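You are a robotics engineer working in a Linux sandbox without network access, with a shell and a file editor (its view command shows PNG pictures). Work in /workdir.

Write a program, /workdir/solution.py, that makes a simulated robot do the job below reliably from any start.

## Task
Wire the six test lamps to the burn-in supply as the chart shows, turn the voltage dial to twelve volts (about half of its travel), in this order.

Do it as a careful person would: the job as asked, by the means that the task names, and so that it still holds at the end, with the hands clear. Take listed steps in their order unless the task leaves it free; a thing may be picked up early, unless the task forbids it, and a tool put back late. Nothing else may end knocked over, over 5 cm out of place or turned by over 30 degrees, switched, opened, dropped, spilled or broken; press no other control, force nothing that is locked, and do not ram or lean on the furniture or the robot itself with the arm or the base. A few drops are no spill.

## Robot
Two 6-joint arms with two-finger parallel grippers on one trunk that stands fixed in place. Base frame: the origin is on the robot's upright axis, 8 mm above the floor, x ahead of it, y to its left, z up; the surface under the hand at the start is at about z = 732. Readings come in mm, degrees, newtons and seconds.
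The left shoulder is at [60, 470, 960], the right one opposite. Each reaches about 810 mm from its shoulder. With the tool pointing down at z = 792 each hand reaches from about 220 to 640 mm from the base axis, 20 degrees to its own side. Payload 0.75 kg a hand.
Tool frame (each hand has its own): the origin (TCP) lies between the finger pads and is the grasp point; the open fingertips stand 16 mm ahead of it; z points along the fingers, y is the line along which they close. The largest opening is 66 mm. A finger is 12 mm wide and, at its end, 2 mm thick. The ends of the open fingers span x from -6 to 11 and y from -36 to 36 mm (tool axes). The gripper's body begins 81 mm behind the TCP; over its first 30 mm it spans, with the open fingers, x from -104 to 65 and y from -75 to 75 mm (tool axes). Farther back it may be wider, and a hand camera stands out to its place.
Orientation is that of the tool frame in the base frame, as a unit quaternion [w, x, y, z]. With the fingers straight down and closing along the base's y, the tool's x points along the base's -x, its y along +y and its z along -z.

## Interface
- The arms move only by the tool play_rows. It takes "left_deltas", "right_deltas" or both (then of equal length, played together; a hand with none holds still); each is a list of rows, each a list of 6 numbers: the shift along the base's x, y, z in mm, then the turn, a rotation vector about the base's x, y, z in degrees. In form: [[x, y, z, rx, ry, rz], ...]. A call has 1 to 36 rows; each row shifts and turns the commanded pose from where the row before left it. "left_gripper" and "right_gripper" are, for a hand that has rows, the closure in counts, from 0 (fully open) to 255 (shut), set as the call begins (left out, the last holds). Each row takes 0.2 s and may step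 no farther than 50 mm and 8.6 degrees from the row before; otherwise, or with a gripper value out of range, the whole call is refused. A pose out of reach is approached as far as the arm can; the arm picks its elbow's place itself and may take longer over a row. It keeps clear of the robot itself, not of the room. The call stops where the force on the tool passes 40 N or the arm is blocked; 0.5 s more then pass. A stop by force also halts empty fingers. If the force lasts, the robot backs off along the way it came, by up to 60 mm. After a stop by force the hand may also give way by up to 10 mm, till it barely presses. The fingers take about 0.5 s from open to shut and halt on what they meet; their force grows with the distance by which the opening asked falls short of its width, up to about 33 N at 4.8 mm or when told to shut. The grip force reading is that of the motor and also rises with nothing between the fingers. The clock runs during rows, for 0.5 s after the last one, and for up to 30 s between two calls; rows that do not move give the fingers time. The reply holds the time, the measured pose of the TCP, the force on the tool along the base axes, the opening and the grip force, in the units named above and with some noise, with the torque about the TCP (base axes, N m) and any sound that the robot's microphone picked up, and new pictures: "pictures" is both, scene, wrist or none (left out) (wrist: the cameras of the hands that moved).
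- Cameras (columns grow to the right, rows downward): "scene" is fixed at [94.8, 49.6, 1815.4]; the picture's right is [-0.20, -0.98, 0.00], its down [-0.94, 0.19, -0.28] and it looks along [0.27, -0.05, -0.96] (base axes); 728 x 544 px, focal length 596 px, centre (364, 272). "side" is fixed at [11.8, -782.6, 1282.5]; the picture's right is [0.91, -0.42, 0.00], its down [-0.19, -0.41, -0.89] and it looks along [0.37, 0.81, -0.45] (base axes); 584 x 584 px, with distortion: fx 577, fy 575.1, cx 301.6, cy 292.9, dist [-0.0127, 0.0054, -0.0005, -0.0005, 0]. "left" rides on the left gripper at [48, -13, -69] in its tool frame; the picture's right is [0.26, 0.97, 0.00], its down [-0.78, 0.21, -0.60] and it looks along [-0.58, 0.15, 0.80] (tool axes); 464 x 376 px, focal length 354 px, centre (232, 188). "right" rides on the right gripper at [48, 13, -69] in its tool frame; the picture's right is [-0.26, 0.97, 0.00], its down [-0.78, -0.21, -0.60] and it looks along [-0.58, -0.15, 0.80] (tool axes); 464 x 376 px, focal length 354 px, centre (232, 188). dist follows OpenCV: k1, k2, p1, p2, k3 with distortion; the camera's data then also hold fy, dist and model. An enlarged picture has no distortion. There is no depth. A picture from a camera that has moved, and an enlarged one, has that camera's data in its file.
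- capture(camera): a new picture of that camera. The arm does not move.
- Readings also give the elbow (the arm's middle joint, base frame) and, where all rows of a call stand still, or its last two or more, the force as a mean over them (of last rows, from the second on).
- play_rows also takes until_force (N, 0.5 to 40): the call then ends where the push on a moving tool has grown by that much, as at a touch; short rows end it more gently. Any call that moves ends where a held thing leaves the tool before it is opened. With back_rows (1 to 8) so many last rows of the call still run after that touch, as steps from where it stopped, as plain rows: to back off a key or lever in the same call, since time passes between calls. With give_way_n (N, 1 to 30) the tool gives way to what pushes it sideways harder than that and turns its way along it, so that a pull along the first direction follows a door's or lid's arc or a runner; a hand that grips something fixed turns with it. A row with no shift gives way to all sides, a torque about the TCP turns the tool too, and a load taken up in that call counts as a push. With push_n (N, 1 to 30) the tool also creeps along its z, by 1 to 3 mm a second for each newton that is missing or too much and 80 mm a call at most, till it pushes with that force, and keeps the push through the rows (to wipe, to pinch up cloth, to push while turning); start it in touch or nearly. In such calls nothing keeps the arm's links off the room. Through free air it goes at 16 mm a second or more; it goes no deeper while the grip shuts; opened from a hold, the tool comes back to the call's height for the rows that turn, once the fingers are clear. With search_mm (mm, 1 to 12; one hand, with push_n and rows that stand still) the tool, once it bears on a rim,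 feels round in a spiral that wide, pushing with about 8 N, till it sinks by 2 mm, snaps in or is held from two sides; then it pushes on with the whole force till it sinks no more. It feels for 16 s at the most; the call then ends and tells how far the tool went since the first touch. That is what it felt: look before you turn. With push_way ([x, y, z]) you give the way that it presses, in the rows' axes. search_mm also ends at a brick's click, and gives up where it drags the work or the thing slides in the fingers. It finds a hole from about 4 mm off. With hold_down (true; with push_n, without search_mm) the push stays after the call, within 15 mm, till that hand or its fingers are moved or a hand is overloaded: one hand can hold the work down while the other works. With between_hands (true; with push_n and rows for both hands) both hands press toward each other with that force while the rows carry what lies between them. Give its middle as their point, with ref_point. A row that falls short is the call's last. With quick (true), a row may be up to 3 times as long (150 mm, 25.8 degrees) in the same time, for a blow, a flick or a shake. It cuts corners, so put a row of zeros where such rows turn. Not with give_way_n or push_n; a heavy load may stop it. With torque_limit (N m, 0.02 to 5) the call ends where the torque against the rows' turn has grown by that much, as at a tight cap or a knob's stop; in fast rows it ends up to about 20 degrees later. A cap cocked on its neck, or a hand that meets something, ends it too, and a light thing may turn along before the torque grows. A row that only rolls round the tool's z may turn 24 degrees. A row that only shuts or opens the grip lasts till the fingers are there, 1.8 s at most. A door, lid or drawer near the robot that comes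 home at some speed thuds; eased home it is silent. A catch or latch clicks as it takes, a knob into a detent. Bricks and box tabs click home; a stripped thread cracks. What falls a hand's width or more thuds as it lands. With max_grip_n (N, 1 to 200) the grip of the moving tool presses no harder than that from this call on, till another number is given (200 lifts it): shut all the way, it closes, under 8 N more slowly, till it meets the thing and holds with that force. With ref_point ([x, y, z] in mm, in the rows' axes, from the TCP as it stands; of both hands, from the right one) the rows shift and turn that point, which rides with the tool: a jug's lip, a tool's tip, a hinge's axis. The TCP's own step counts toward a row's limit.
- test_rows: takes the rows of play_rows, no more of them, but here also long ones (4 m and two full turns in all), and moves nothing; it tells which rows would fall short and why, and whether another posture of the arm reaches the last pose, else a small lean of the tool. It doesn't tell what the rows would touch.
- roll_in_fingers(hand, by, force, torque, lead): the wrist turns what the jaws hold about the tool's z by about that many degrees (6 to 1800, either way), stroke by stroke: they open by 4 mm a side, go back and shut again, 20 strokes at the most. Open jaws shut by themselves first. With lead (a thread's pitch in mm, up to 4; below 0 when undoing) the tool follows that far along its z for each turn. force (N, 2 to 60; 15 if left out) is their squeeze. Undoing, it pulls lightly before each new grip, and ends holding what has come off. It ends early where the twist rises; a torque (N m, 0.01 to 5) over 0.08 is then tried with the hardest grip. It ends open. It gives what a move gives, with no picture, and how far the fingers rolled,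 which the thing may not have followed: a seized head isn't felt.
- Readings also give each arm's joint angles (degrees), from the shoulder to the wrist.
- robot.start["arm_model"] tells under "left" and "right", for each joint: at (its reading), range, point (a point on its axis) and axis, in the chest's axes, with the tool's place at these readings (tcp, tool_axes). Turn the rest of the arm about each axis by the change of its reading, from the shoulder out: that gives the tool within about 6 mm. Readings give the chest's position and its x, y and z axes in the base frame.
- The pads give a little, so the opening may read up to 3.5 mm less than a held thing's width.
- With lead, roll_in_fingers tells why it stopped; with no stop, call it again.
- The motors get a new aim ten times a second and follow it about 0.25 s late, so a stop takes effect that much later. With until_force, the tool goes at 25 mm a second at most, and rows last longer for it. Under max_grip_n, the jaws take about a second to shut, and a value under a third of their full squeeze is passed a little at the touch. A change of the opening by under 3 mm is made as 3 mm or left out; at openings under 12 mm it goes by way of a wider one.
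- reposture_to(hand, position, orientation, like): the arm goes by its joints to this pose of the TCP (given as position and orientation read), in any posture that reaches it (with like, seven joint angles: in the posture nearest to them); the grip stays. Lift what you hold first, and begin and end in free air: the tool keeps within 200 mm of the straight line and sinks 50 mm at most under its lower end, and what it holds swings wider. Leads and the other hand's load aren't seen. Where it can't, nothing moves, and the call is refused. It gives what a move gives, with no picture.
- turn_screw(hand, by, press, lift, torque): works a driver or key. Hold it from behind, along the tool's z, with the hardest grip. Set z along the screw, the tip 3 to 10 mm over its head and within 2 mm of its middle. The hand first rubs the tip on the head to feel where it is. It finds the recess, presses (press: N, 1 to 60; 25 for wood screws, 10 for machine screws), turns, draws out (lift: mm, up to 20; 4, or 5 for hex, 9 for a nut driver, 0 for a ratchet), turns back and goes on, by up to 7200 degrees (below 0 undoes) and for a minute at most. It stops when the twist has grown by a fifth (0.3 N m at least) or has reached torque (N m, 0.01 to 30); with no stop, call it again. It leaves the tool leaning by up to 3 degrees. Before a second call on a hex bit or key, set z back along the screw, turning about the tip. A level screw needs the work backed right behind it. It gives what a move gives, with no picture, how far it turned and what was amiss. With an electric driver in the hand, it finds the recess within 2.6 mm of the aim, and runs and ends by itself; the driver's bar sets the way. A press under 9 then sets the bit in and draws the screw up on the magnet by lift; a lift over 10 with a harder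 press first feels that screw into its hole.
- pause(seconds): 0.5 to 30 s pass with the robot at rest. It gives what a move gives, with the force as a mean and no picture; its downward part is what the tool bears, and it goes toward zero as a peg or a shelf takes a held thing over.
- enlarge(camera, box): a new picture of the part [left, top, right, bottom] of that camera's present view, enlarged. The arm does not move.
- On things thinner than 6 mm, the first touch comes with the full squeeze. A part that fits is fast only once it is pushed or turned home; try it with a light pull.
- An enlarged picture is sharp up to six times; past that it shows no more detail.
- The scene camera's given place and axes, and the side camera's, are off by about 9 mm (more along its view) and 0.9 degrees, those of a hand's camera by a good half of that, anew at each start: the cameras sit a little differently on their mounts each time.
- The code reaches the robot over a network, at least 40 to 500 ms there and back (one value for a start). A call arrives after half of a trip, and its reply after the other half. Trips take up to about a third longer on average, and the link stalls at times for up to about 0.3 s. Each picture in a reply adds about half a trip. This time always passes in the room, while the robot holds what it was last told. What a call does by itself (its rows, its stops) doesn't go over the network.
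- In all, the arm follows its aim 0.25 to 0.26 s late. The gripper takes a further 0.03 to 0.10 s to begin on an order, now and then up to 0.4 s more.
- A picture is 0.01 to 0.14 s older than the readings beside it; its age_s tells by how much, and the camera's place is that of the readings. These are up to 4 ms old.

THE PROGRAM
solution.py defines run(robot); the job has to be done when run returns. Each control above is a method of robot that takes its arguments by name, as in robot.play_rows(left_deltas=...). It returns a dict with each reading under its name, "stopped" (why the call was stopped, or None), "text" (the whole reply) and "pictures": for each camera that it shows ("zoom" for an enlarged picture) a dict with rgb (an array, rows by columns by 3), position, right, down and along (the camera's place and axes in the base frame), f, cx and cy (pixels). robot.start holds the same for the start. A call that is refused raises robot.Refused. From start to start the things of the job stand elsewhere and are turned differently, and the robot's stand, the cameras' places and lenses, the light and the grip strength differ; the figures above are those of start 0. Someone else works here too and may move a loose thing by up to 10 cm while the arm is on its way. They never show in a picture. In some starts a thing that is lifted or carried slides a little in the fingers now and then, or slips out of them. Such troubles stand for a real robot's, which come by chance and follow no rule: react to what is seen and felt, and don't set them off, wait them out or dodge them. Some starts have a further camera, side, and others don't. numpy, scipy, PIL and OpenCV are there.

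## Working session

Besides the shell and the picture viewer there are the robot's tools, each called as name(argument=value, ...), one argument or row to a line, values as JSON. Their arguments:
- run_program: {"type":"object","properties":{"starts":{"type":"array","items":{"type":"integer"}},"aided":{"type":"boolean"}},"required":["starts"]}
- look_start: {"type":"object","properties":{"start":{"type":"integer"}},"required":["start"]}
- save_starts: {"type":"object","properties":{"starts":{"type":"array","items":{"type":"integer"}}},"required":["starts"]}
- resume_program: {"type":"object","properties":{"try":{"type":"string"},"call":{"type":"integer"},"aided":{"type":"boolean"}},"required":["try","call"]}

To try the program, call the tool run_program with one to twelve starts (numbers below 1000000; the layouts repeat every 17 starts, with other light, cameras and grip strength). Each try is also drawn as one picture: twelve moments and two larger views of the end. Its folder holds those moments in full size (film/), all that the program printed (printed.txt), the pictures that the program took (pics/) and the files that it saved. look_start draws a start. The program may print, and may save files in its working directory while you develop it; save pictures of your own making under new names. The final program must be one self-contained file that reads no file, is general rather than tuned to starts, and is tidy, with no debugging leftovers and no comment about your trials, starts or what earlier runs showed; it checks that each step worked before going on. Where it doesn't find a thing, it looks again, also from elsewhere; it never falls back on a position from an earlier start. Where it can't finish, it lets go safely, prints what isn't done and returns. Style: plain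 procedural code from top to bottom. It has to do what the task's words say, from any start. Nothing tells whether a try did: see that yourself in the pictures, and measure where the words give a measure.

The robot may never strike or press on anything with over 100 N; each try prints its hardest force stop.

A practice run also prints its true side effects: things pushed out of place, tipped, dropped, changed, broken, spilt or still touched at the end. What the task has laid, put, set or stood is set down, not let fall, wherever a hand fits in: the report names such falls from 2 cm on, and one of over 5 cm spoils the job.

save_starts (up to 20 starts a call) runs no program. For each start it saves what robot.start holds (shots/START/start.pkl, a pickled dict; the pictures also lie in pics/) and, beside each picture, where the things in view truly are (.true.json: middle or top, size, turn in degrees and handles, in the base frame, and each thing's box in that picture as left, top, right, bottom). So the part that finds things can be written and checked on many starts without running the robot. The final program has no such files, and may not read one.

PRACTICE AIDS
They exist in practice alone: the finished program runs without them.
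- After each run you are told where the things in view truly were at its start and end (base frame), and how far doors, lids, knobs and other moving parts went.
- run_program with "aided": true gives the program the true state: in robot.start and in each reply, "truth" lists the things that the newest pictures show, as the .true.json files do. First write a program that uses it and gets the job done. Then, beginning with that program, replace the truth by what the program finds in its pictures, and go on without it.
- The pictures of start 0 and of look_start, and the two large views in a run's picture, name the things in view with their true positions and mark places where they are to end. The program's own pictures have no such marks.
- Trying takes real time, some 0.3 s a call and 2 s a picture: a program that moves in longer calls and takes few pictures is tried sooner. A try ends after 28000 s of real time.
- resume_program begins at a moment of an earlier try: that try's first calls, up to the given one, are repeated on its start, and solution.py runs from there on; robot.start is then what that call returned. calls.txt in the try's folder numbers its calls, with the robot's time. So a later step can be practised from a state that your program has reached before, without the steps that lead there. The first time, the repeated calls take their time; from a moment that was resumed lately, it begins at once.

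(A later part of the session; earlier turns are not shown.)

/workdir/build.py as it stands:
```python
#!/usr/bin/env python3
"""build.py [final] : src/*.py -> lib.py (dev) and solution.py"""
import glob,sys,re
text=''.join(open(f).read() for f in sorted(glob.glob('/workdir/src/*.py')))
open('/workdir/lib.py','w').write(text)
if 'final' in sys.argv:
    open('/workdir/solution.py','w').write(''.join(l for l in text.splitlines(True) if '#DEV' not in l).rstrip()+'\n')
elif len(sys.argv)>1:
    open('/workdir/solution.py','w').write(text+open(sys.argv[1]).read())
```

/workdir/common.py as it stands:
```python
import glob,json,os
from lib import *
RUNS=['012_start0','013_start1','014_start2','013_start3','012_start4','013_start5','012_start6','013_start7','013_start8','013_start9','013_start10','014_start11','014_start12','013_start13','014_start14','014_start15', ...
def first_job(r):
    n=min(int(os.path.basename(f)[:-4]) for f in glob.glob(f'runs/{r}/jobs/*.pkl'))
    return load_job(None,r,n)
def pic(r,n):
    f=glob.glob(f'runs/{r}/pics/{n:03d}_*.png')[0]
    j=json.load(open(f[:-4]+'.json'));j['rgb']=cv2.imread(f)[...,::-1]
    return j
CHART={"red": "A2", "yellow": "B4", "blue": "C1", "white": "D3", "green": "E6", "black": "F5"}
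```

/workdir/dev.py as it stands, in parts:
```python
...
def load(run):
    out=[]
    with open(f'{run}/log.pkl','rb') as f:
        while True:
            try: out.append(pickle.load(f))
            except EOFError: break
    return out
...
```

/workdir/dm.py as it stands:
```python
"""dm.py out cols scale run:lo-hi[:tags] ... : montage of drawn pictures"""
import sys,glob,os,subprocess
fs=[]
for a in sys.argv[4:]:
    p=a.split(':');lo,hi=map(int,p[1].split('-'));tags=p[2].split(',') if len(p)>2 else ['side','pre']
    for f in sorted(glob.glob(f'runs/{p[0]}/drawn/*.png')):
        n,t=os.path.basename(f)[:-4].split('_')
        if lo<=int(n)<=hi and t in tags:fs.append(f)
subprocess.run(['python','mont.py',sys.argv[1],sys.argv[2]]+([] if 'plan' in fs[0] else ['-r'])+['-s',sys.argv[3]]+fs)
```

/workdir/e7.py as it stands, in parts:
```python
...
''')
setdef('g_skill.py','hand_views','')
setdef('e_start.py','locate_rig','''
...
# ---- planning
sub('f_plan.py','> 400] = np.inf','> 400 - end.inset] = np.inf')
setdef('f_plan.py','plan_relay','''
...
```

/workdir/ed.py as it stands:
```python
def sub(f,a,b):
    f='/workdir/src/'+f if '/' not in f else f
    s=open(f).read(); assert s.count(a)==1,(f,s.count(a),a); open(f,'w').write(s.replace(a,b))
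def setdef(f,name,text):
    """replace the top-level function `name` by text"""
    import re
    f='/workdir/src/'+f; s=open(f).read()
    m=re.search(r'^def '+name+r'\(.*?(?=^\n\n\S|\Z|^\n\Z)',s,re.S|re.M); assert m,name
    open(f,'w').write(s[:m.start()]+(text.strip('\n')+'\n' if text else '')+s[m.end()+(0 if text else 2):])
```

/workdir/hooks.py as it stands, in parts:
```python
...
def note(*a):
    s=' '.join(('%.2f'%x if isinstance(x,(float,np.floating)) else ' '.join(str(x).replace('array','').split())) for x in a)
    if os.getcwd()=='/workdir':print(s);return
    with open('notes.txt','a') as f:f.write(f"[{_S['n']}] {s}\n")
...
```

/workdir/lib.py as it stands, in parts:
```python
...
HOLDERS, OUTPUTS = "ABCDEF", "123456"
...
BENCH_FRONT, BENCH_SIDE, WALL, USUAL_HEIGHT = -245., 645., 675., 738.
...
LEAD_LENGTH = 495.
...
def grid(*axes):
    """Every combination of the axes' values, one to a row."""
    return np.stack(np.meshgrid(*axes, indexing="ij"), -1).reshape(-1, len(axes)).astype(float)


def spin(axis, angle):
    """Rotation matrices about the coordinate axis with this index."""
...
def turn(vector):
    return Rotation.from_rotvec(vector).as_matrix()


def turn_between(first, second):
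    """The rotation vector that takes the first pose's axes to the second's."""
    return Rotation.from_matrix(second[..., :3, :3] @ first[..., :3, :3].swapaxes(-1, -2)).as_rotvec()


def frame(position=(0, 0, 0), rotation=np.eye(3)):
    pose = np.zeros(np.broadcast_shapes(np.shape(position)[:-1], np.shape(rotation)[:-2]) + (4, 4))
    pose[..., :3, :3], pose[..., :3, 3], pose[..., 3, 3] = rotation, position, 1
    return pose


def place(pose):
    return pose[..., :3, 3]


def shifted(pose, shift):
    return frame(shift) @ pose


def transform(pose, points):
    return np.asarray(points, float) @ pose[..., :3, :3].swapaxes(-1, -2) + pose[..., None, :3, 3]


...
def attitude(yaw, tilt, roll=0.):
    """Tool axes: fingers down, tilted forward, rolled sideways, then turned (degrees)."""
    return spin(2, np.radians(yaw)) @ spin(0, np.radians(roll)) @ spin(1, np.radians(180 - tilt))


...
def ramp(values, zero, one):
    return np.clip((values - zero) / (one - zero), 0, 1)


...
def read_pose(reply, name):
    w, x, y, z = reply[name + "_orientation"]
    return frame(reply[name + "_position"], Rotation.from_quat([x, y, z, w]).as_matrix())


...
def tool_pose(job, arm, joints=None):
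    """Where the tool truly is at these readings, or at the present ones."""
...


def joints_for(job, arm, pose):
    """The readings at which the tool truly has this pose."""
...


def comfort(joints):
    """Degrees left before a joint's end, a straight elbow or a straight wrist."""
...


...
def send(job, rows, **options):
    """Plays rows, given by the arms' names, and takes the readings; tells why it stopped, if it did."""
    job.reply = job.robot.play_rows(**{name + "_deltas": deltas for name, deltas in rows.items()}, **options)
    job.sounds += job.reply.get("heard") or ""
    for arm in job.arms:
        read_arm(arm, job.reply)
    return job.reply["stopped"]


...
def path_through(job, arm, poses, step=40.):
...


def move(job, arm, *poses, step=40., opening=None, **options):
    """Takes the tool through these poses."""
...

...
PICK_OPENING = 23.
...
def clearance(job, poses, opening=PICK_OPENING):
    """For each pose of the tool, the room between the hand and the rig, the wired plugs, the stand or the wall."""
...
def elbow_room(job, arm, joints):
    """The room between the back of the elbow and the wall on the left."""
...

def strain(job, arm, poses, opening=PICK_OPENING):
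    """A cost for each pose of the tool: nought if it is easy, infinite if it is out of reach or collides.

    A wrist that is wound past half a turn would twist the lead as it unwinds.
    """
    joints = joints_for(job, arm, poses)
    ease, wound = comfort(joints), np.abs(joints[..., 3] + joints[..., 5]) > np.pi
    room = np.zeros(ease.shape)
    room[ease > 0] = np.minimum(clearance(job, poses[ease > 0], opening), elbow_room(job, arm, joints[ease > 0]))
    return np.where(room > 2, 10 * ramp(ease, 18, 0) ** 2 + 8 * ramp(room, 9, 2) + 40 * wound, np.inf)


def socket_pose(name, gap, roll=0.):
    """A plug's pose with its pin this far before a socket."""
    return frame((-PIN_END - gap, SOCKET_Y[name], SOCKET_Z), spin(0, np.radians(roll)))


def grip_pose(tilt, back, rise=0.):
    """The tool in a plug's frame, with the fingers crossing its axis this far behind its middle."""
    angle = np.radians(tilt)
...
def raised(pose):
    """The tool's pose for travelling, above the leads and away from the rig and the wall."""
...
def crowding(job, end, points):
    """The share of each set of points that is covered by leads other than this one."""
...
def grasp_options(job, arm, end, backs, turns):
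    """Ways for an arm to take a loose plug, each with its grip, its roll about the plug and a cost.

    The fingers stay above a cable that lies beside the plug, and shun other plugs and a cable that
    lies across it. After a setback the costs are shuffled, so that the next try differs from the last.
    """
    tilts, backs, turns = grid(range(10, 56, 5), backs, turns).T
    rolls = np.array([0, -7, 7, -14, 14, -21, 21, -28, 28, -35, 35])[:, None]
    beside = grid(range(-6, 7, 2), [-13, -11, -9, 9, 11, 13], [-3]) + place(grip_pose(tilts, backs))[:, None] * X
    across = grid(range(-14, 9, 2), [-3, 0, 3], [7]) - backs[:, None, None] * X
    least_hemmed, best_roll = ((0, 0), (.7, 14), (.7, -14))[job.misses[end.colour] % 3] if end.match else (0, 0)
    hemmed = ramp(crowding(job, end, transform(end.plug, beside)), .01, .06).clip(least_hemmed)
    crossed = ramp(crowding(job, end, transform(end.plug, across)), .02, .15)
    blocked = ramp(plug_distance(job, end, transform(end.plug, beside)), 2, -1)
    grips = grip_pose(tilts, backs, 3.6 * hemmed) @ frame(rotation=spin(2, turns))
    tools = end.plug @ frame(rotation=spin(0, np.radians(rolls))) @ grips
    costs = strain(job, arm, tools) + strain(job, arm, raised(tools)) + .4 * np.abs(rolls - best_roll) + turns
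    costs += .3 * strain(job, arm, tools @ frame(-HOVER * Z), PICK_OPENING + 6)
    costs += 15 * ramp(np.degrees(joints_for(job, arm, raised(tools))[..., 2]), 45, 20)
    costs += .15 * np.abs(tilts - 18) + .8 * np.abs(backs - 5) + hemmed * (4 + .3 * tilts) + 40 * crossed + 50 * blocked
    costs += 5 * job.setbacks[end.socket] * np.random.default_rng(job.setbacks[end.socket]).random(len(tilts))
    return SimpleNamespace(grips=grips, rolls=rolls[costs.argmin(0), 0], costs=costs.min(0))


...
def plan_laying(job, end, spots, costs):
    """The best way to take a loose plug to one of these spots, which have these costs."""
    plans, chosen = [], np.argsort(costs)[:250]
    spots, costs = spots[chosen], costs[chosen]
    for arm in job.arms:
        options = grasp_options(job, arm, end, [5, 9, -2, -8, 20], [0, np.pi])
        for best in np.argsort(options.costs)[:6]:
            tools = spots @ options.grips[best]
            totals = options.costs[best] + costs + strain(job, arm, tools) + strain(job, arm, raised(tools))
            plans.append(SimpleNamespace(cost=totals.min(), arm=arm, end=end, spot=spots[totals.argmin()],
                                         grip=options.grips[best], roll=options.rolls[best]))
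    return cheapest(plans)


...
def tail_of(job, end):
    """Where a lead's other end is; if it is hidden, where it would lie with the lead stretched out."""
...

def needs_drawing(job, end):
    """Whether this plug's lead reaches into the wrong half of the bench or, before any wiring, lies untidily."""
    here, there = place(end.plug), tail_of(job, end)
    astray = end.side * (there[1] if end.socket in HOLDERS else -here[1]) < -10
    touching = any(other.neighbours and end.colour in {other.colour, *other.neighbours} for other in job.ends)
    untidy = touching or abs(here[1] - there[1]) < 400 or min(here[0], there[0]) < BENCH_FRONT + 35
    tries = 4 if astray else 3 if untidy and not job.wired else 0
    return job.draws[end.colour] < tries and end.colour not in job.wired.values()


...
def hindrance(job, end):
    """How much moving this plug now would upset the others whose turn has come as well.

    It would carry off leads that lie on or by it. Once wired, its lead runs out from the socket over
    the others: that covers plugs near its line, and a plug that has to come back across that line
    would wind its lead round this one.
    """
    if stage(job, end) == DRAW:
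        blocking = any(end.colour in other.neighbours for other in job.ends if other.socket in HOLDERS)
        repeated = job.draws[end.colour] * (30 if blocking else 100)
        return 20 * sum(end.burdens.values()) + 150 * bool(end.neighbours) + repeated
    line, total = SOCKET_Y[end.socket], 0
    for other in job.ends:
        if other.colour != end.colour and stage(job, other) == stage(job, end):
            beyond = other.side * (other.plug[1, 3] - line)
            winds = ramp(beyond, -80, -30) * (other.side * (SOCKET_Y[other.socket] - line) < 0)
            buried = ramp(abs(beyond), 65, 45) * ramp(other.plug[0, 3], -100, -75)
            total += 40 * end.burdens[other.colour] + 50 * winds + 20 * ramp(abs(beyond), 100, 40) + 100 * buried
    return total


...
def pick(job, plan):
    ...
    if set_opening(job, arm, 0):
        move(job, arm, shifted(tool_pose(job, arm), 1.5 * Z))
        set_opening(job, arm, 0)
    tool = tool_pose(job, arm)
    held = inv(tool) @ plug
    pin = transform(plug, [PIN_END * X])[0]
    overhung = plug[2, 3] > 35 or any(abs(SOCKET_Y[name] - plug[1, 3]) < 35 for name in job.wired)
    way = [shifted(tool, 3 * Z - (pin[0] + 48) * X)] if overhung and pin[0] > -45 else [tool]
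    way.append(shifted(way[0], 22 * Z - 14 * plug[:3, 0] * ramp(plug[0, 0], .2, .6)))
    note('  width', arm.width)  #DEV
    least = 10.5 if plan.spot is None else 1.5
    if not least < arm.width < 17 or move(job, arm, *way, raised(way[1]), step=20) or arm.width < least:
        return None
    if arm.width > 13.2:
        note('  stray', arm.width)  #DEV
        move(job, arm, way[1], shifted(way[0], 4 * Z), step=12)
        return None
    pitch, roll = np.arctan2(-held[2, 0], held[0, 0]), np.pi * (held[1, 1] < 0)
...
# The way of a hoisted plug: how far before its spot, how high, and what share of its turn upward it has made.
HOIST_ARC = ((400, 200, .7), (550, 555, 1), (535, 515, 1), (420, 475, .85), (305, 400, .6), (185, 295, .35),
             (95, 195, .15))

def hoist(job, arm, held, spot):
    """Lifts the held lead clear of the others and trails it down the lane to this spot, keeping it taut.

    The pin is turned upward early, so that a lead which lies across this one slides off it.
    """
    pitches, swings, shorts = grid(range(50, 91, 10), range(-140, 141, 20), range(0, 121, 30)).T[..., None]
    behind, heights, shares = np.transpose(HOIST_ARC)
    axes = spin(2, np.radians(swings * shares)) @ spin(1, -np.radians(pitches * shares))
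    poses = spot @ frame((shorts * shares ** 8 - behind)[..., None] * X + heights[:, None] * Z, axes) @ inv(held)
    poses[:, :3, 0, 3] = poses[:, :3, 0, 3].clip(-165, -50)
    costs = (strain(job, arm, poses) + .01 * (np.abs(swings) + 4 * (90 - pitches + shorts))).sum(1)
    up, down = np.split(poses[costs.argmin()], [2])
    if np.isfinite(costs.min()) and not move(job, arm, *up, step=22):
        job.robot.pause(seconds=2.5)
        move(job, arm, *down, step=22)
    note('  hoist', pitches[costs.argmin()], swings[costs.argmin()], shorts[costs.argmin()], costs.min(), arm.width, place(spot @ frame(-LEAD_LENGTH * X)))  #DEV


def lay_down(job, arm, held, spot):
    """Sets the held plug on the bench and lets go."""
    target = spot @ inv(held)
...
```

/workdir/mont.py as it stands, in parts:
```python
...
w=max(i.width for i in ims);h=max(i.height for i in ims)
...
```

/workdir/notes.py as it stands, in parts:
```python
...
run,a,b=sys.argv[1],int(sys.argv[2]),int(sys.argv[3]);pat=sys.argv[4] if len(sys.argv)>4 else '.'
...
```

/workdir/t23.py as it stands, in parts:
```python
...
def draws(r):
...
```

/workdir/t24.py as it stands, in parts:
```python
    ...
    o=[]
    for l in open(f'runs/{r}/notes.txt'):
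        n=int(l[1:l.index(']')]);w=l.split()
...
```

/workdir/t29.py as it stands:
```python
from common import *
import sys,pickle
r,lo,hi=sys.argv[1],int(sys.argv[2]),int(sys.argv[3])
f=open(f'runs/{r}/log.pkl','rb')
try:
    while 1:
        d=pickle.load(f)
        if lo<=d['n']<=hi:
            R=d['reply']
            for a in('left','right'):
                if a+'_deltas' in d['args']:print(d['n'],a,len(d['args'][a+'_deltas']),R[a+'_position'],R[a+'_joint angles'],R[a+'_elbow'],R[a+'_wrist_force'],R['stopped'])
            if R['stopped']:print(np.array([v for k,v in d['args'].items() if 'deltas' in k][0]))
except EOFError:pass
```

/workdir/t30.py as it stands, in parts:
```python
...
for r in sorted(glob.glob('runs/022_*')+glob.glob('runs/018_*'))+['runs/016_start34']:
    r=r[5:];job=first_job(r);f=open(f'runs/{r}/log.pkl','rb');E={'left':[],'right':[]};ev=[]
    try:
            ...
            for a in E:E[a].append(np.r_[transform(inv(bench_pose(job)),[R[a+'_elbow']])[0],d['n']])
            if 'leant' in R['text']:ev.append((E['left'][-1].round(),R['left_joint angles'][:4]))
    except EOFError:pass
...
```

View /workdir/v/a.png

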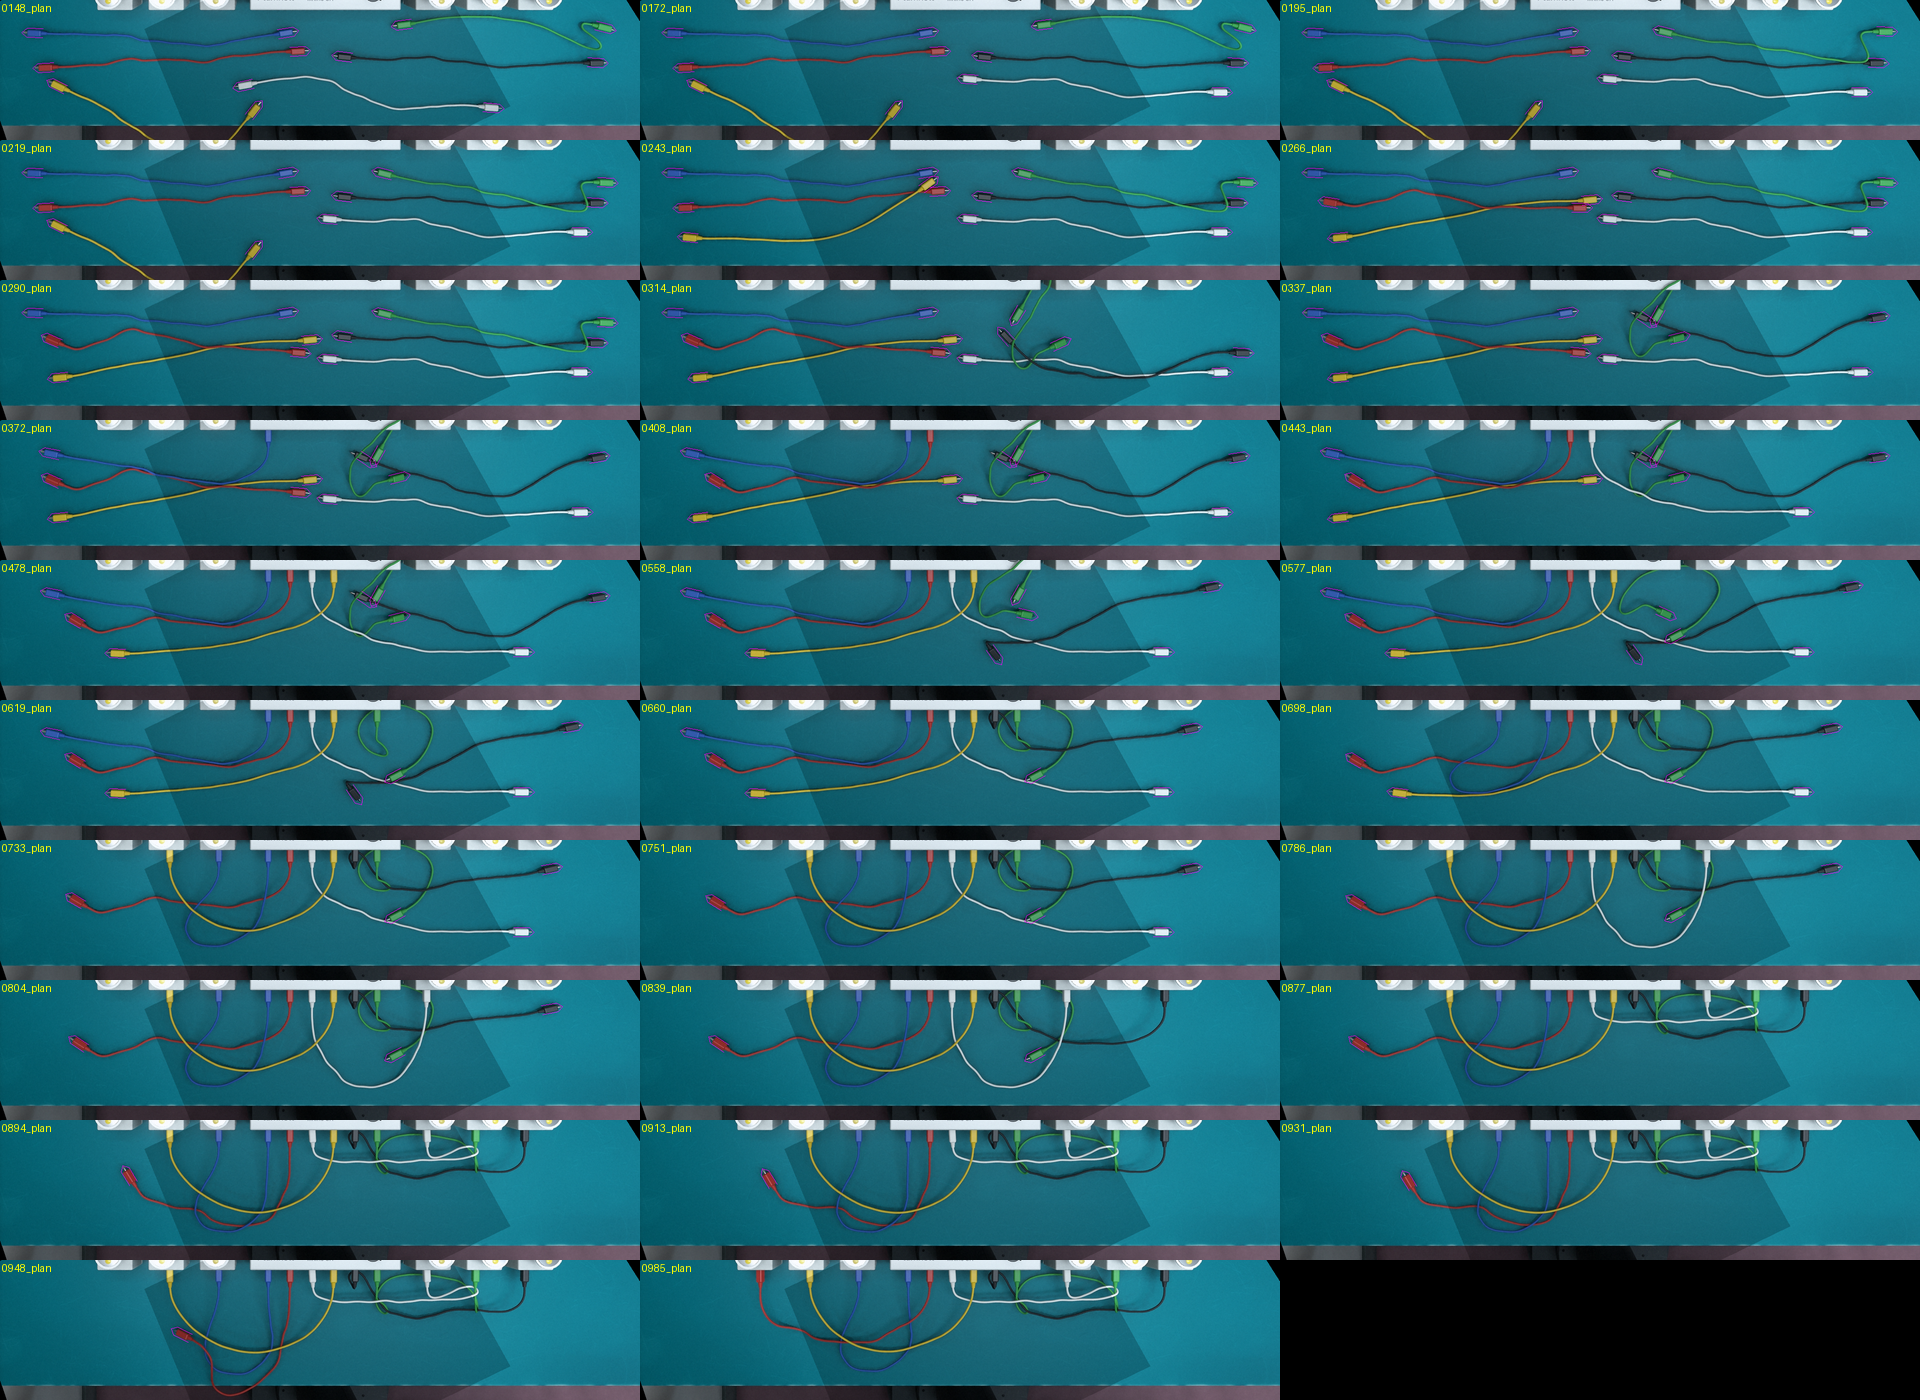

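```bash
cd /workdir && cat > t32.py <<'E'
from common import *
import sys,pickle,re
for r in sys.argv[1:]:
    f=open(f'runs/{r}/log.pkl','rb');D=[]
    try:
        while 1:D.append(pickle.load(f))
    except EOFError:pass
    L=open(f'runs/{r}/notes.txt').read().splitlines()
    for l in L:
        n=int(l[1:l.index(']')]);w=l.split()
        if w[1]=='PLAN':c,a=w[2],w[4];tilt=float(w[w.index('tilt')+1])
        if w[1]=='width':n0=n
        if w[1]=='hoist':
            o=[]
            for p,d in zip(D,D[1:]):
                if n0<d['n']<=n+1:
                    if d['name']!='play_rows':o.append('|');continue
                    R=read_pose(p['reply'],a)[:3,:3];ax=attitude(0,tilt).T@X;t=[0]
                    for row in d['args'][a+'_deltas']:
                        v=np.radians(row[3:]);t.append(t[-1]+np.degrees(v@R@ax));R=turn(v)@R
                    j=d['reply'][a+'_joint angles'];o.append('%.0f[%.0f,%.0f](%.0f %.0f %.0f)'%(t[-1],min(t),max(t),*j[4:]))
            print(n,c[:3],*w[2:5],*o)
E
python t32.py 024_start82 024_start78; python dm.py a 2 0.6 024_start82:0-130:plan
```

```text
45 red [90.] [-80.] [0.] -2[-2,0](-22 58 136) -53[-53,2](-111 90 94) | 59[0,59](-39 70 109) 1[-0,2](-43 31 113)
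71 gre [60.] [140.] [120.] -1[-1,0](-41 60 -18) -7[-64,0](-38 49 17) 97[0,97](15 35 166) | -66[-66,0](-3 38 -2) -44[-68,0](-48 61 -119) 66[0,66](-31 79 -76) 13[-2,14](-25 52 -64)
93 blu [70.] [-120.] [0.] 1[0,1](-34 49 -10) 85[0,85](-50 38 -129) | -89[-89,0](-26 65 -97) -7[-7,1](-18 38 -96)
116 yel [50.] [-140.] [0.] 0[-0,0](-13 76 -17) 139[0,139](-29 41 -150) 0[0,0](-29 41 -150) | -117[-117,0](-38 72 -73) -16[-17,0](-60 31 -44)
138 bla [90.] [120.] [0.] 1[0,1](-12 79 143) 83[0,83](-108 40 98) | -79[-79,0](-33 83 115) -1[-1,0](-27 47 123)
162 whi [90.] [120.] [0.] 1[0,1](-13 69 148) 77[0,77](-104 48 90) 0[0,0](-104 48 90) | -76[-76,0](-30 88 125) -4[-4,0](-27 45 133)
185 gre [90.] [120.] [0.] 1[0,2](-19 67 127) 87[0,87](-112 33 104) 0[0,0](-112 33 104) | -78[-78,0](-34 82 109) -0[-1,2](-25 52 115)
209 gre [90.] [120.] [0.] 2[0,2](-22 61 117) 76[-1,76](-112 36 102) 0[0,0](-112 36 102) | -79[-79,0](-34 83 112) -1[-1,0](-26 50 119)
233 yel [90.] [-100.] [0.] -1[-1,0](-48 35 92) -54[-54,11](-119 80 108) 0[0,0](-120 80 108) | 72[0,72](-43 75 116) 2[0,3](-61 29 133)
256 red [90.] [-80.] [0.] -2[-2,0](-33 42 106) -52[-52,8](-110 91 97) 0[0,0](-112 90 95) | 59[0,59](-40 69 108) 1[0,2](-44 31 111)
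280 red [90.] [-80.] [0.] -2[-2,0](-43 40 107) -50[-50,9](-117 92 100) 0[0,0](-118 92 100) | 59[0,59](-46 68 111) 1[0,2](-54 32 121)
304 bla [90.] [120.] [0.] 2[0,2](-23 57 120) 73[-2,73](-108 42 96) 0[0,0](-108 42 96) | -79[-79,0](-32 84 118) -1[-1,0](-28 46 126)
327 bla [90.] [120.] [0.] 2[0,2](-23 58 124) 81[-1,81](-117 35 108) 0[0,0](-117 35 108) | -79[-79,0](-35 81 109) -1[-1,0](-27 50 116)
45 yel [90.] [-80.] [0.] -2[-2,0](-9 62 152) -52[-52,0](-100 81 79) | 54[0,54](-29 69 92) 0[-0,1](-18 38 83)
69 whi [90.] [120.] [0.] 1[-0,1](-10 82 144) 72[0,72](-97 46 82) | -74[-74,0](-26 86 130) -2[-2,0](-26 39 140)
92 bla [90.] [100.] [0.] 1[-0,1](-11 66 147) 60[0,60](-100 58 80) | -63[-63,0](-30 79 117) 1[-0,1](-28 39 123)
115 red [90.] [-80.] [0.] -2[-2,0](-50 30 135) -20[-21,10](-112 87 91) | 55[0,55](-39 69 100) -0[-0,1](-37 34 100)
137 blu [90.] [-60.] [0.] -1[-2,0](-39 43 147) -13[-14,4](-107 90 77) | 41[0,41](-33 69 89) 0[-1,1](-22 46 81)
160 gre [90.] [120.] [0.] 2[-0,2](-10 80 129) 72[0,72](-83 32 75) | -76[-76,0](-27 78 110) 1[-0,2](-18 42 113)
```

View /workdir/v/a.png

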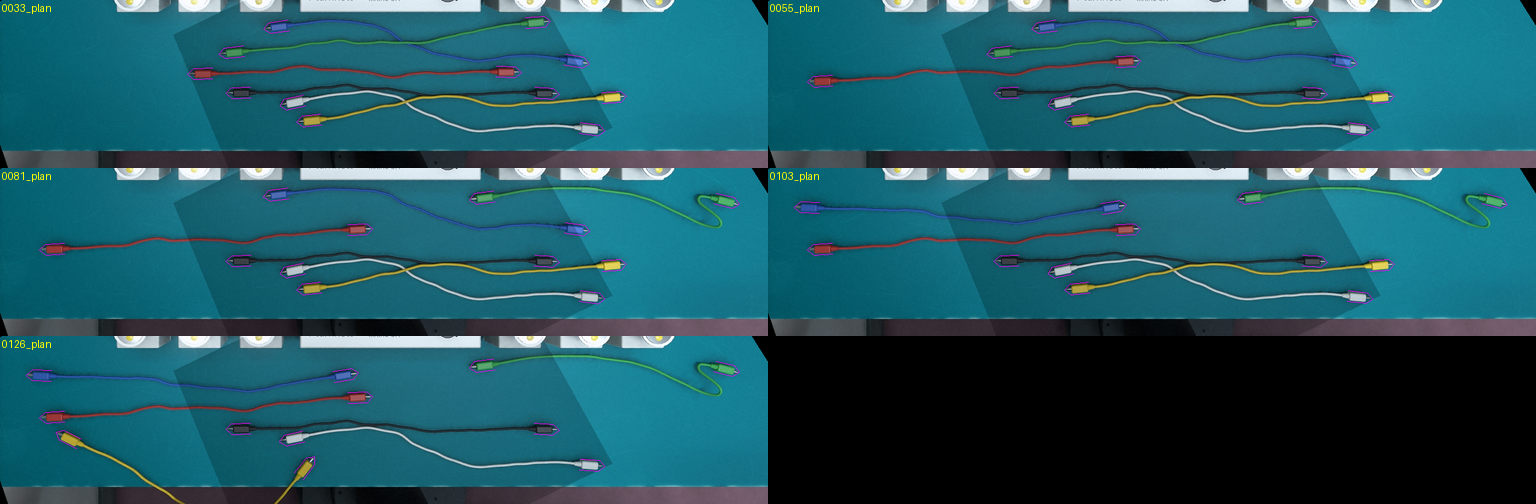

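```bash
cd /workdir && python notes.py 024_start71 575 590 'PLAN|insert|width|survey' | cut -c1-140; grep '^\[586' runs/024_start71/texts.txt | cut -c1-250; python t29.py 024_start71 585 586; cat > e.py <<'E'
from ed import *
G='g_skill.py';F='f_plan.py'
setdef(F,'strain','''
def strain(job, arm, poses, opening=PICK_OPENING):
    """A cost for each pose of the tool: nought if it is easy, infinite if it is out of reach or collides."""
    joints = joints_for(job, arm, poses)
    ease = comfort(joints)
    room = np.zeros(ease.shape)
    room[ease > 0] = np.minimum(clearance(job, poses[ease > 0], opening), elbow_room(job, arm, joints[ease > 0]))
    return np.where(room > 2, 10 * ramp(ease, 18, 0) ** 2 + 8 * ramp(room, 9, 2), np.inf)


def handling_costs(job, arm, poses):
    """The costs of lifting or setting down a plug with the tool in these poses.

    A wrist that is wound past half a turn would twist the lead as it unwinds.
    """
    joints = joints_for(job, arm, poses)
    wound = np.abs(joints[..., 3] + joints[..., 5]) > np.pi
    return strain(job, arm, poses) + strain(job, arm, raised(poses)) + 80 * wound
''')
sub(F,'strain(job, arm, tools) + strain(job, arm, raised(tools)) + .4','handling_costs(job, arm, tools) + .4')
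sub(F,'costs + strain(job, arm, tools) + strain(job, arm, raised(tools))','costs + handling_costs(job, arm, tools)')
sub(F,'''    least_hemmed, best_roll = ((0, 0), (.7, 14), (.7, -14))[job.misses[end.colour] % 3] if end.match else (0, 0)
    hemmed = ramp(crowding(job, end, transform(end.plug, beside)), .01, .06).clip(least_hemmed)
''','''    missed = job.misses[end.colour] > 0 and end.match > 0
    best_roll = 21 * missed * (-1) ** job.setbacks[end.socket]
    hemmed = ramp(crowding(job, end, transform(end.plug, beside)), .01, .06).clip(.7 * missed)
''')
setdef(F,'needs_drawing','''
def is_blocking(job, colour):
    """Whether this lead lies on or by another one's plug for a lamp."""
    return any(colour in end.neighbours for end in job.ends if end.socket in HOLDERS)


def needs_drawing(job, end):
    """Whether this plug's lead reaches into the wrong half of the bench or, before any wiring, lies untidily."""
    here, there = place(end.plug), tail_of(job, end)
    touching = any(other.neighbours and end.colour in {other.colour, *other.neighbours} for other in job.ends)
    if end.colour in job.wired.values():
        return False
    if end.side * (there[1] if end.socket in HOLDERS else -here[1]) < -10:
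        return job.draws[end.colour] < 4
    if job.wired or any(other.neighbours for other in job.ends if other.socket == job.chart[end.colour][0]):
        return False
    if is_blocking(job, end.colour) or abs(here[1] - there[1]) < 300 or min(here[0], there[0]) < BENCH_FRONT + 35:
        return job.draws[end.colour] < 3
    return touching and job.draws[end.colour] < 2
''')
sub(F,'''        blocking = any(end.colour in other.neighbours for other in job.ends if other.socket in HOLDERS)
        repeated = job.draws[end.colour] * (30 if blocking else 100)
''','''        repeated = job.draws[end.colour] * (30 if is_blocking(job, end.colour) else 100)
''')
sub(G,'''HOIST_ARC = ((400, 200, .7), (550, 555, 1), (535, 515, 1), (420, 475, .85), (305, 400, .6), (185, 295, .35),''',
'''HOIST_ARC = ((400, 200, .7), (580, 555, 1), (560, 515, 1), (430, 475, .85), (305, 400, .6), (185, 295, .35),''')
setdef(G,'hoist','''
def hoist(job, arm, held, spot):
    """Lifts the held lead clear of the others, lets it hang still, and trails it down the lane to this spot.

    The pin is turned upward early, so that a lead which lies across this one slides off it.
    """
    pitches, swings, shorts = grid(range(50, 91, 10), range(-140, 141, 20), range(0, 121, 30)).T[..., None]
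    behind, heights, shares = np.transpose(HOIST_ARC)
    behind[0] = min(behind[0], 120 - (inv(spot) @ tool_pose(job, arm))[0, 3])
    axes = spin(2, np.radians(swings * shares)) @ spin(1, -np.radians(pitches * shares))
    poses = spot @ frame((shorts * shares ** 8 - behind)[..., None] * X + heights[:, None] * Z, axes) @ inv(held)
    poses[:, :3, 0, 3] = poses[:, :3, 0, 3].clip(-165, -50)
    jumps = np.abs(np.diff(joints_for(job, arm, poses) - arm.joints, axis=1, prepend=0)).max(2)
    costs = (strain(job, arm, poses) + jumps ** 2 + .02 * (np.abs(swings) + shorts + 2 * (90 - pitches))).sum(1)
    up, down = np.split(poses[costs.argmin()], [2])
    if np.isfinite(costs.min()) and not move(job, arm, *up, step=22):
        job.robot.pause(seconds=2.5)
        move(job, arm, *down, step=22)
    note('  hoist', pitches[costs.argmin()], swings[costs.argmin()], shorts[costs.argmin()], costs.min(), arm.width, place(spot @ frame(-LEAD_LENGTH * X)))  #DEV
''')
sub(G,'''    way.append(shifted(way[0], 22 * Z - 14 * plug[:3, 0] * ramp(plug[0, 0], .2, .6)))
''','''    backing = 45 if plan.end.neighbours and plug[0, 0] > -.3 else 14 * ramp(plug[0, 0], .2, .6)
    way.append(shifted(way[0], 22 * Z - backing * plug[:3, 0] * [1, 1, 0]))
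''')
E
python e.py; python build.py x5.py; cat > t27.py <<'E'
from common import *
import lib,time,types
def fake(job,arm,*poses,step=0):
    path=np.array([arm.joints]+path_through(job,arm,poses,step));T=tool_pose(job,arm,path);arm.joints=path[-1]
    tw=np.degrees((turn_between(T[:-1],T[1:])*(T@inv(g))[1:,:3,0]).sum())
    out.append('c%.0f t%.0f'%(min(comfort(path).min(),clearance(job,T).min(),elbow_room(job,arm,path).min()),tw))
lib.move=fake;lib.note=lambda *a:out.append('%.0f,%.0f,%.0f:%.0f |'%(a[1][0],a[2][0],a[3][0],a[4]))
for r in ['018_start%d'%n for n in (53,57,64,65,66)]:
  for rev,y0 in((0,250),(1,180),(0,550),(1,550)):
    job=first_job(r);out=[];job.robot=types.SimpleNamespace(pause=lambda seconds:0)
    for arm in job.arms:
        for x in (-60,-160):
            g=grip_pose(15,5)@frame(rotation=spin(2,np.pi*rev));spot=frame((x,550*arm.side,6.5),spin(2,arm.side*np.pi/2))
            arm.joints=joints_for(job,arm,raised(frame((-120,y0*arm.side,6.5),spot[:3,:3])@g))
            hoist(job,arm,inv(g),spot)
    print(r[9:],rev,y0,*out)
E
python t27.py
```

```text
[585] survey 654123CDBEA missing 0 3
[585] PLAN black F right [-121. -496.9 6.5 -87. ] tilt 20.00 [-3.7 0. -3.6] roll 0 None
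[586] ["right hand out of reach, approached as far as the arm can: row 20 (row 20: the arm would meet the robot's body; short by 9.0 mm and 0.0 degrees)"]
586 right 22 [217.6, -486.8, 849.9] [-3.4, -29.2, 0.0, 162.1, -3.6, 37.7, -7.5] [-34.0, -464.0, 1251.0] [-0.7, 1.7, 6.7] None
53 0 250 c9 t-63 c9 t62 90,-100,0:20 | c19 t-62 c14 t62 90,-100,0:17 | c24 t64 c29 t-62 90,100,0:17 | c24 t63 c14 t-62 90,100,0:17 |
53 1 180 c11 t-65 c11 t62 90,-100,0:19 | c18 t-64 c14 t62 90,-100,0:17 | c35 t65 c29 t-62 90,100,0:17 | c18 t64 c14 t-62 90,100,0:17 |
53 0 550 c9 t-65 c9 t62 90,-100,0:23 | c15 t-62 c14 t62 90,-100,0:21 | c16 t50 c17 t-49 90,80,30:21 | c4 t61 c14 t-62 90,100,0:27 |
53 1 550 c11 t-66 c11 t62 90,-100,0:22 | c14 t-62 c14 t62 90,-100,0:20 | c13 t67 c29 t-62 90,100,0:20 | c11 t47 c6 t-49 90,80,0:26 |
57 0 250 c28 t-51 c28 t49 90,-80,0:14 | c29 t-50 c22 t49 90,-80,0:14 | c14 t78 c14 t-75 90,120,30:25 | c15 t94 c15 t-88 90,140,0:23 |
57 1 180 c29 t-52 c29 t49 90,-80,0:14 | c29 t-52 c22 t49 90,-80,0:14 | c16 t81 c16 t-75 90,120,30:24 | c9 t79 c9 t-75 90,120,0:22 |
57 0 550 c18 t-55 c28 t49 90,-80,0:17 | c10 t-53 c22 t49 90,-80,0:19 | c14 t81 c14 t-75 90,120,30:28 | c15 t77 c17 t-75 90,120,30:26 |
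57 1 550 c28 t-55 c29 t49 90,-80,0:17 | c13 t-37 c10 t37 90,-60,0:18 | c16 t81 c16 t-75 90,120,30:27 | c9 t78 c9 t-75 90,120,0:25 |
64 0 250 c23 t-66 c23 t62 90,-100,0:17 | c26 t-65 c30 t62 90,-100,0:17 | c10 t86 c10 t-76 90,120,0:24 | c10 t68 c10 t-62 90,100,0:19 |
64 1 180 c24 t-68 c24 t62 90,-100,0:17 | c31 t-67 c30 t62 90,-100,0:17 | c11 t90 c11 t-76 90,120,0:23 | c12 t70 c12 t-62 90,100,0:18 |
64 0 550 c14 t-64 c14 t58 80,-100,0:23 | c9 t-51 c20 t49 90,-80,30:23 | c15 t72 c15 t-63 90,100,60:28 | c10 t71 c10 t-62 90,100,0:23 |
64 1 550 c24 t-70 c24 t62 90,-100,0:20 | c21 t-51 c20 t49 90,-80,30:20 | c11 t93 c11 t-76 90,120,0:27 | c12 t71 c12 t-62 90,100,0:22 |
65 0 250 c27 t-49 c25 t49 90,-80,0:14 | c20 t-48 c10 t49 90,-80,0:16 | c15 t81 c15 t-75 90,120,30:25 | c19 t80 c19 t-75 90,120,0:20 |
65 1 180 c32 t-50 c25 t49 90,-80,0:14 | c21 t-45 c11 t46 80,-80,0:18 | c16 t85 c16 t-75 90,120,30:24 | c10 t84 c20 t-75 90,120,0:20 |
65 0 550 c9 t-50 c25 t49 90,-80,0:19 | c3 t-47 c10 t49 90,-80,0:26 | c15 t85 c15 t-75 90,120,30:28 | c14 t82 c19 t-75 90,120,0:23 |
65 1 550 c17 t-51 c25 t49 90,-80,0:17 | c4 t-44 c11 t46 80,-80,0:27 | c16 t86 c16 t-75 90,120,30:28 | c14 t83 c20 t-75 90,120,0:23 |
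66 0 250 c12 t-64 c12 t62 90,-100,0:18 | c25 t-64 c22 t62 90,-100,0:17 | c27 t63 c29 t-62 90,100,0:17 | c27 t62 c14 t-62 90,100,0:17 |
66 1 180 c13 t-66 c13 t62 90,-100,0:18 | c18 t-60 c18 t58 80,-100,0:20 | c34 t65 c29 t-62 90,100,0:17 | c20 t58 c15 t-58 80,100,0:20 |
66 0 550 c12 t-67 c12 t62 90,-100,0:22 | c12 t-65 c22 t62 90,-100,0:21 | c12 t65 c29 t-62 90,100,0:20 | c4 t60 c14 t-62 90,100,0:27 |
66 1 550 c13 t-68 c13 t62 90,-100,0:21 | c12 t-65 c22 t62 90,-100,0:20 | c21 t49 c19 t-49 90,80,30:20 | c5 t55 c15 t-58 80,100,0:28 |
```

```bash
cd /workdir && ls && wc -l src/*.py && python build.py empty.py && wc -l solution.py && diff -r src src_024 | head -300
```

```text
__pycache__
build.py
cal.pkl
cal2.pkl
common.py
crop.py
dev.py
dm.py
drawn
e.py
e1.py
e2.py
e3.py
e4.py
e5.py
e6.py
e7.py
ed.py
empty.py
hooks.py
jobs.pkl
kin.py
lib.py
mont.py
notes.py
o1.txt
o2.txt
pf.py
pics
pins.py
pins2.py
pl.py
runs
servo.py
shots
sm.py
solution.py
src
src_012
src_015
src_016
src_018
src_020
src_024
start0
t1.py
t10.py
t11.py
t12.py
t13.py
t14.py
t15.py
t16.py
t17.py
t18.py
t19.py
t2.py
t20.py
t21.py
t22.py
t23.py
t24.py
t25.py
t26.py
t27.py
t28.py
t29.py
t3.py
t30.py
t31.py
t32.py
t4.py
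t5.py
t6.py
t7.py
t8.py
t9.py
tiles.pkl
tr.py
v
vis.py
x1.py
x2.py
x3.py
x4.py
x5.py
x6.py
  160 src/a_base.py
  210 src/b_arm.py
  219 src/c_rig.py
  148 src/d_plug.py
  121 src/e_start.py
   82 src/e_zchart.py
  366 src/f_plan.py
  533 src/g_skill.py
   71 src/h_dial.py
   23 src/z_run.py
 1933 total
1933 solution.py
diff -r src/f_plan.py src_024/f_plan.py
61,70c61
<     """A cost for each pose of the tool: nought if it is easy, infinite if it is out of reach or collides."""
<     joints = joints_for(job, arm, poses)
<     ease = comfort(joints)
<     room = np.zeros(ease.shape)
<     room[ease > 0] = np.minimum(clearance(job, poses[ease > 0], opening), elbow_room(job, arm, joints[ease > 0]))
<     return np.where(room > 2, 10 * ramp(ease, 18, 0) ** 2 + 8 * ramp(room, 9, 2), np.inf)
< 
< 
< def handling_costs(job, arm, poses):
<     """The costs of lifting or setting down a plug with the tool in these poses.
---
>     """A cost for each pose of the tool: nought if it is easy, infinite if it is out of reach or collides.
75,76c66,69
<     wound = np.abs(joints[..., 3] + joints[..., 5]) > np.pi
<     return strain(job, arm, poses) + strain(job, arm, raised(poses)) + 80 * wound
---
>     ease, wound = comfort(joints), np.abs(joints[..., 3] + joints[..., 5]) > np.pi
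>     room = np.zeros(ease.shape)
>     room[ease > 0] = np.minimum(clearance(job, poses[ease > 0], opening), elbow_room(job, arm, joints[ease > 0]))
>     return np.where(room > 2, 10 * ramp(ease, 18, 0) ** 2 + 8 * ramp(room, 9, 2) + 40 * wound, np.inf)
139,141c132,133
<     missed = job.misses[end.colour] > 0 and end.match > 0
<     best_roll = 21 * missed * (-1) ** job.setbacks[end.socket]
<     hemmed = ramp(crowding(job, end, transform(end.plug, beside)), .01, .06).clip(.7 * missed)
---
>     least_hemmed, best_roll = ((0, 0), (.7, 14), (.7, -14))[job.misses[end.colour] % 3] if end.match else (0, 0)
>     hemmed = ramp(crowding(job, end, transform(end.plug, beside)), .01, .06).clip(least_hemmed)
146c138
<     costs = handling_costs(job, arm, tools) + .4 * np.abs(rolls - best_roll) + turns
---
>     costs = strain(job, arm, tools) + strain(job, arm, raised(tools)) + .4 * np.abs(rolls - best_roll) + turns
218c210
<             totals = options.costs[best] + costs + handling_costs(job, arm, tools)
---
>             totals = options.costs[best] + costs + strain(job, arm, tools) + strain(job, arm, raised(tools))
264,268d255
< def is_blocking(job, colour):
<     """Whether this lead lies on or by another one's plug for a lamp."""
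<     return any(colour in end.neighbours for end in job.ends if end.socket in HOLDERS)
< 
< 
271a259
>     astray = end.side * (there[1] if end.socket in HOLDERS else -here[1]) < -10
273,281c261,263
<     if end.colour in job.wired.values():
<         return False
<     if end.side * (there[1] if end.socket in HOLDERS else -here[1]) < -10:
<         return job.draws[end.colour] < 4
<     if job.wired or any(other.neighbours for other in job.ends if other.socket == job.chart[end.colour][0]):
<         return False
<     if is_blocking(job, end.colour) or abs(here[1] - there[1]) < 300 or min(here[0], there[0]) < BENCH_FRONT + 35:
<         return job.draws[end.colour] < 3
<     return touching and job.draws[end.colour] < 2
---
>     untidy = touching or abs(here[1] - there[1]) < 400 or min(here[0], there[0]) < BENCH_FRONT + 35
>     tries = 4 if astray else 3 if untidy and not job.wired else 0
>     return job.draws[end.colour] < tries and end.colour not in job.wired.values()
306c288,289
<         repeated = job.draws[end.colour] * (30 if is_blocking(job, end.colour) else 100)
---
>         blocking = any(end.colour in other.neighbours for other in job.ends if other.socket in HOLDERS)
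>         repeated = job.draws[end.colour] * (30 if blocking else 100)
diff -r src/g_skill.py src_024/g_skill.py
291,292c291
<     backing = 45 if plan.end.neighbours and plug[0, 0] > -.3 else 14 * ramp(plug[0, 0], .2, .6)
<     way.append(shifted(way[0], 22 * Z - backing * plug[:3, 0] * [1, 1, 0]))
---
>     way.append(shifted(way[0], 22 * Z - 14 * plug[:3, 0] * ramp(plug[0, 0], .2, .6)))
306c305
< HOIST_ARC = ((400, 200, .7), (580, 555, 1), (560, 515, 1), (430, 475, .85), (305, 400, .6), (185, 295, .35),
---
> HOIST_ARC = ((400, 200, .7), (550, 555, 1), (535, 515, 1), (420, 475, .85), (305, 400, .6), (185, 295, .35),
311c310
<     """Lifts the held lead clear of the others, lets it hang still, and trails it down the lane to this spot.
---
>     """Lifts the held lead clear of the others and trails it down the lane to this spot, keeping it taut.
317d315
<     behind[0] = min(behind[0], 120 - (inv(spot) @ tool_pose(job, arm))[0, 3])
321,322c319
<     jumps = np.abs(np.diff(joints_for(job, arm, poses) - arm.joints, axis=1, prepend=0)).max(2)
<     costs = (strain(job, arm, poses) + jumps ** 2 + .02 * (np.abs(swings) + shorts + 2 * (90 - pitches))).sum(1)
---
>     costs = (strain(job, arm, poses) + .01 * (np.abs(swings) + 4 * (90 - pitches + shorts))).sum(1)
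```

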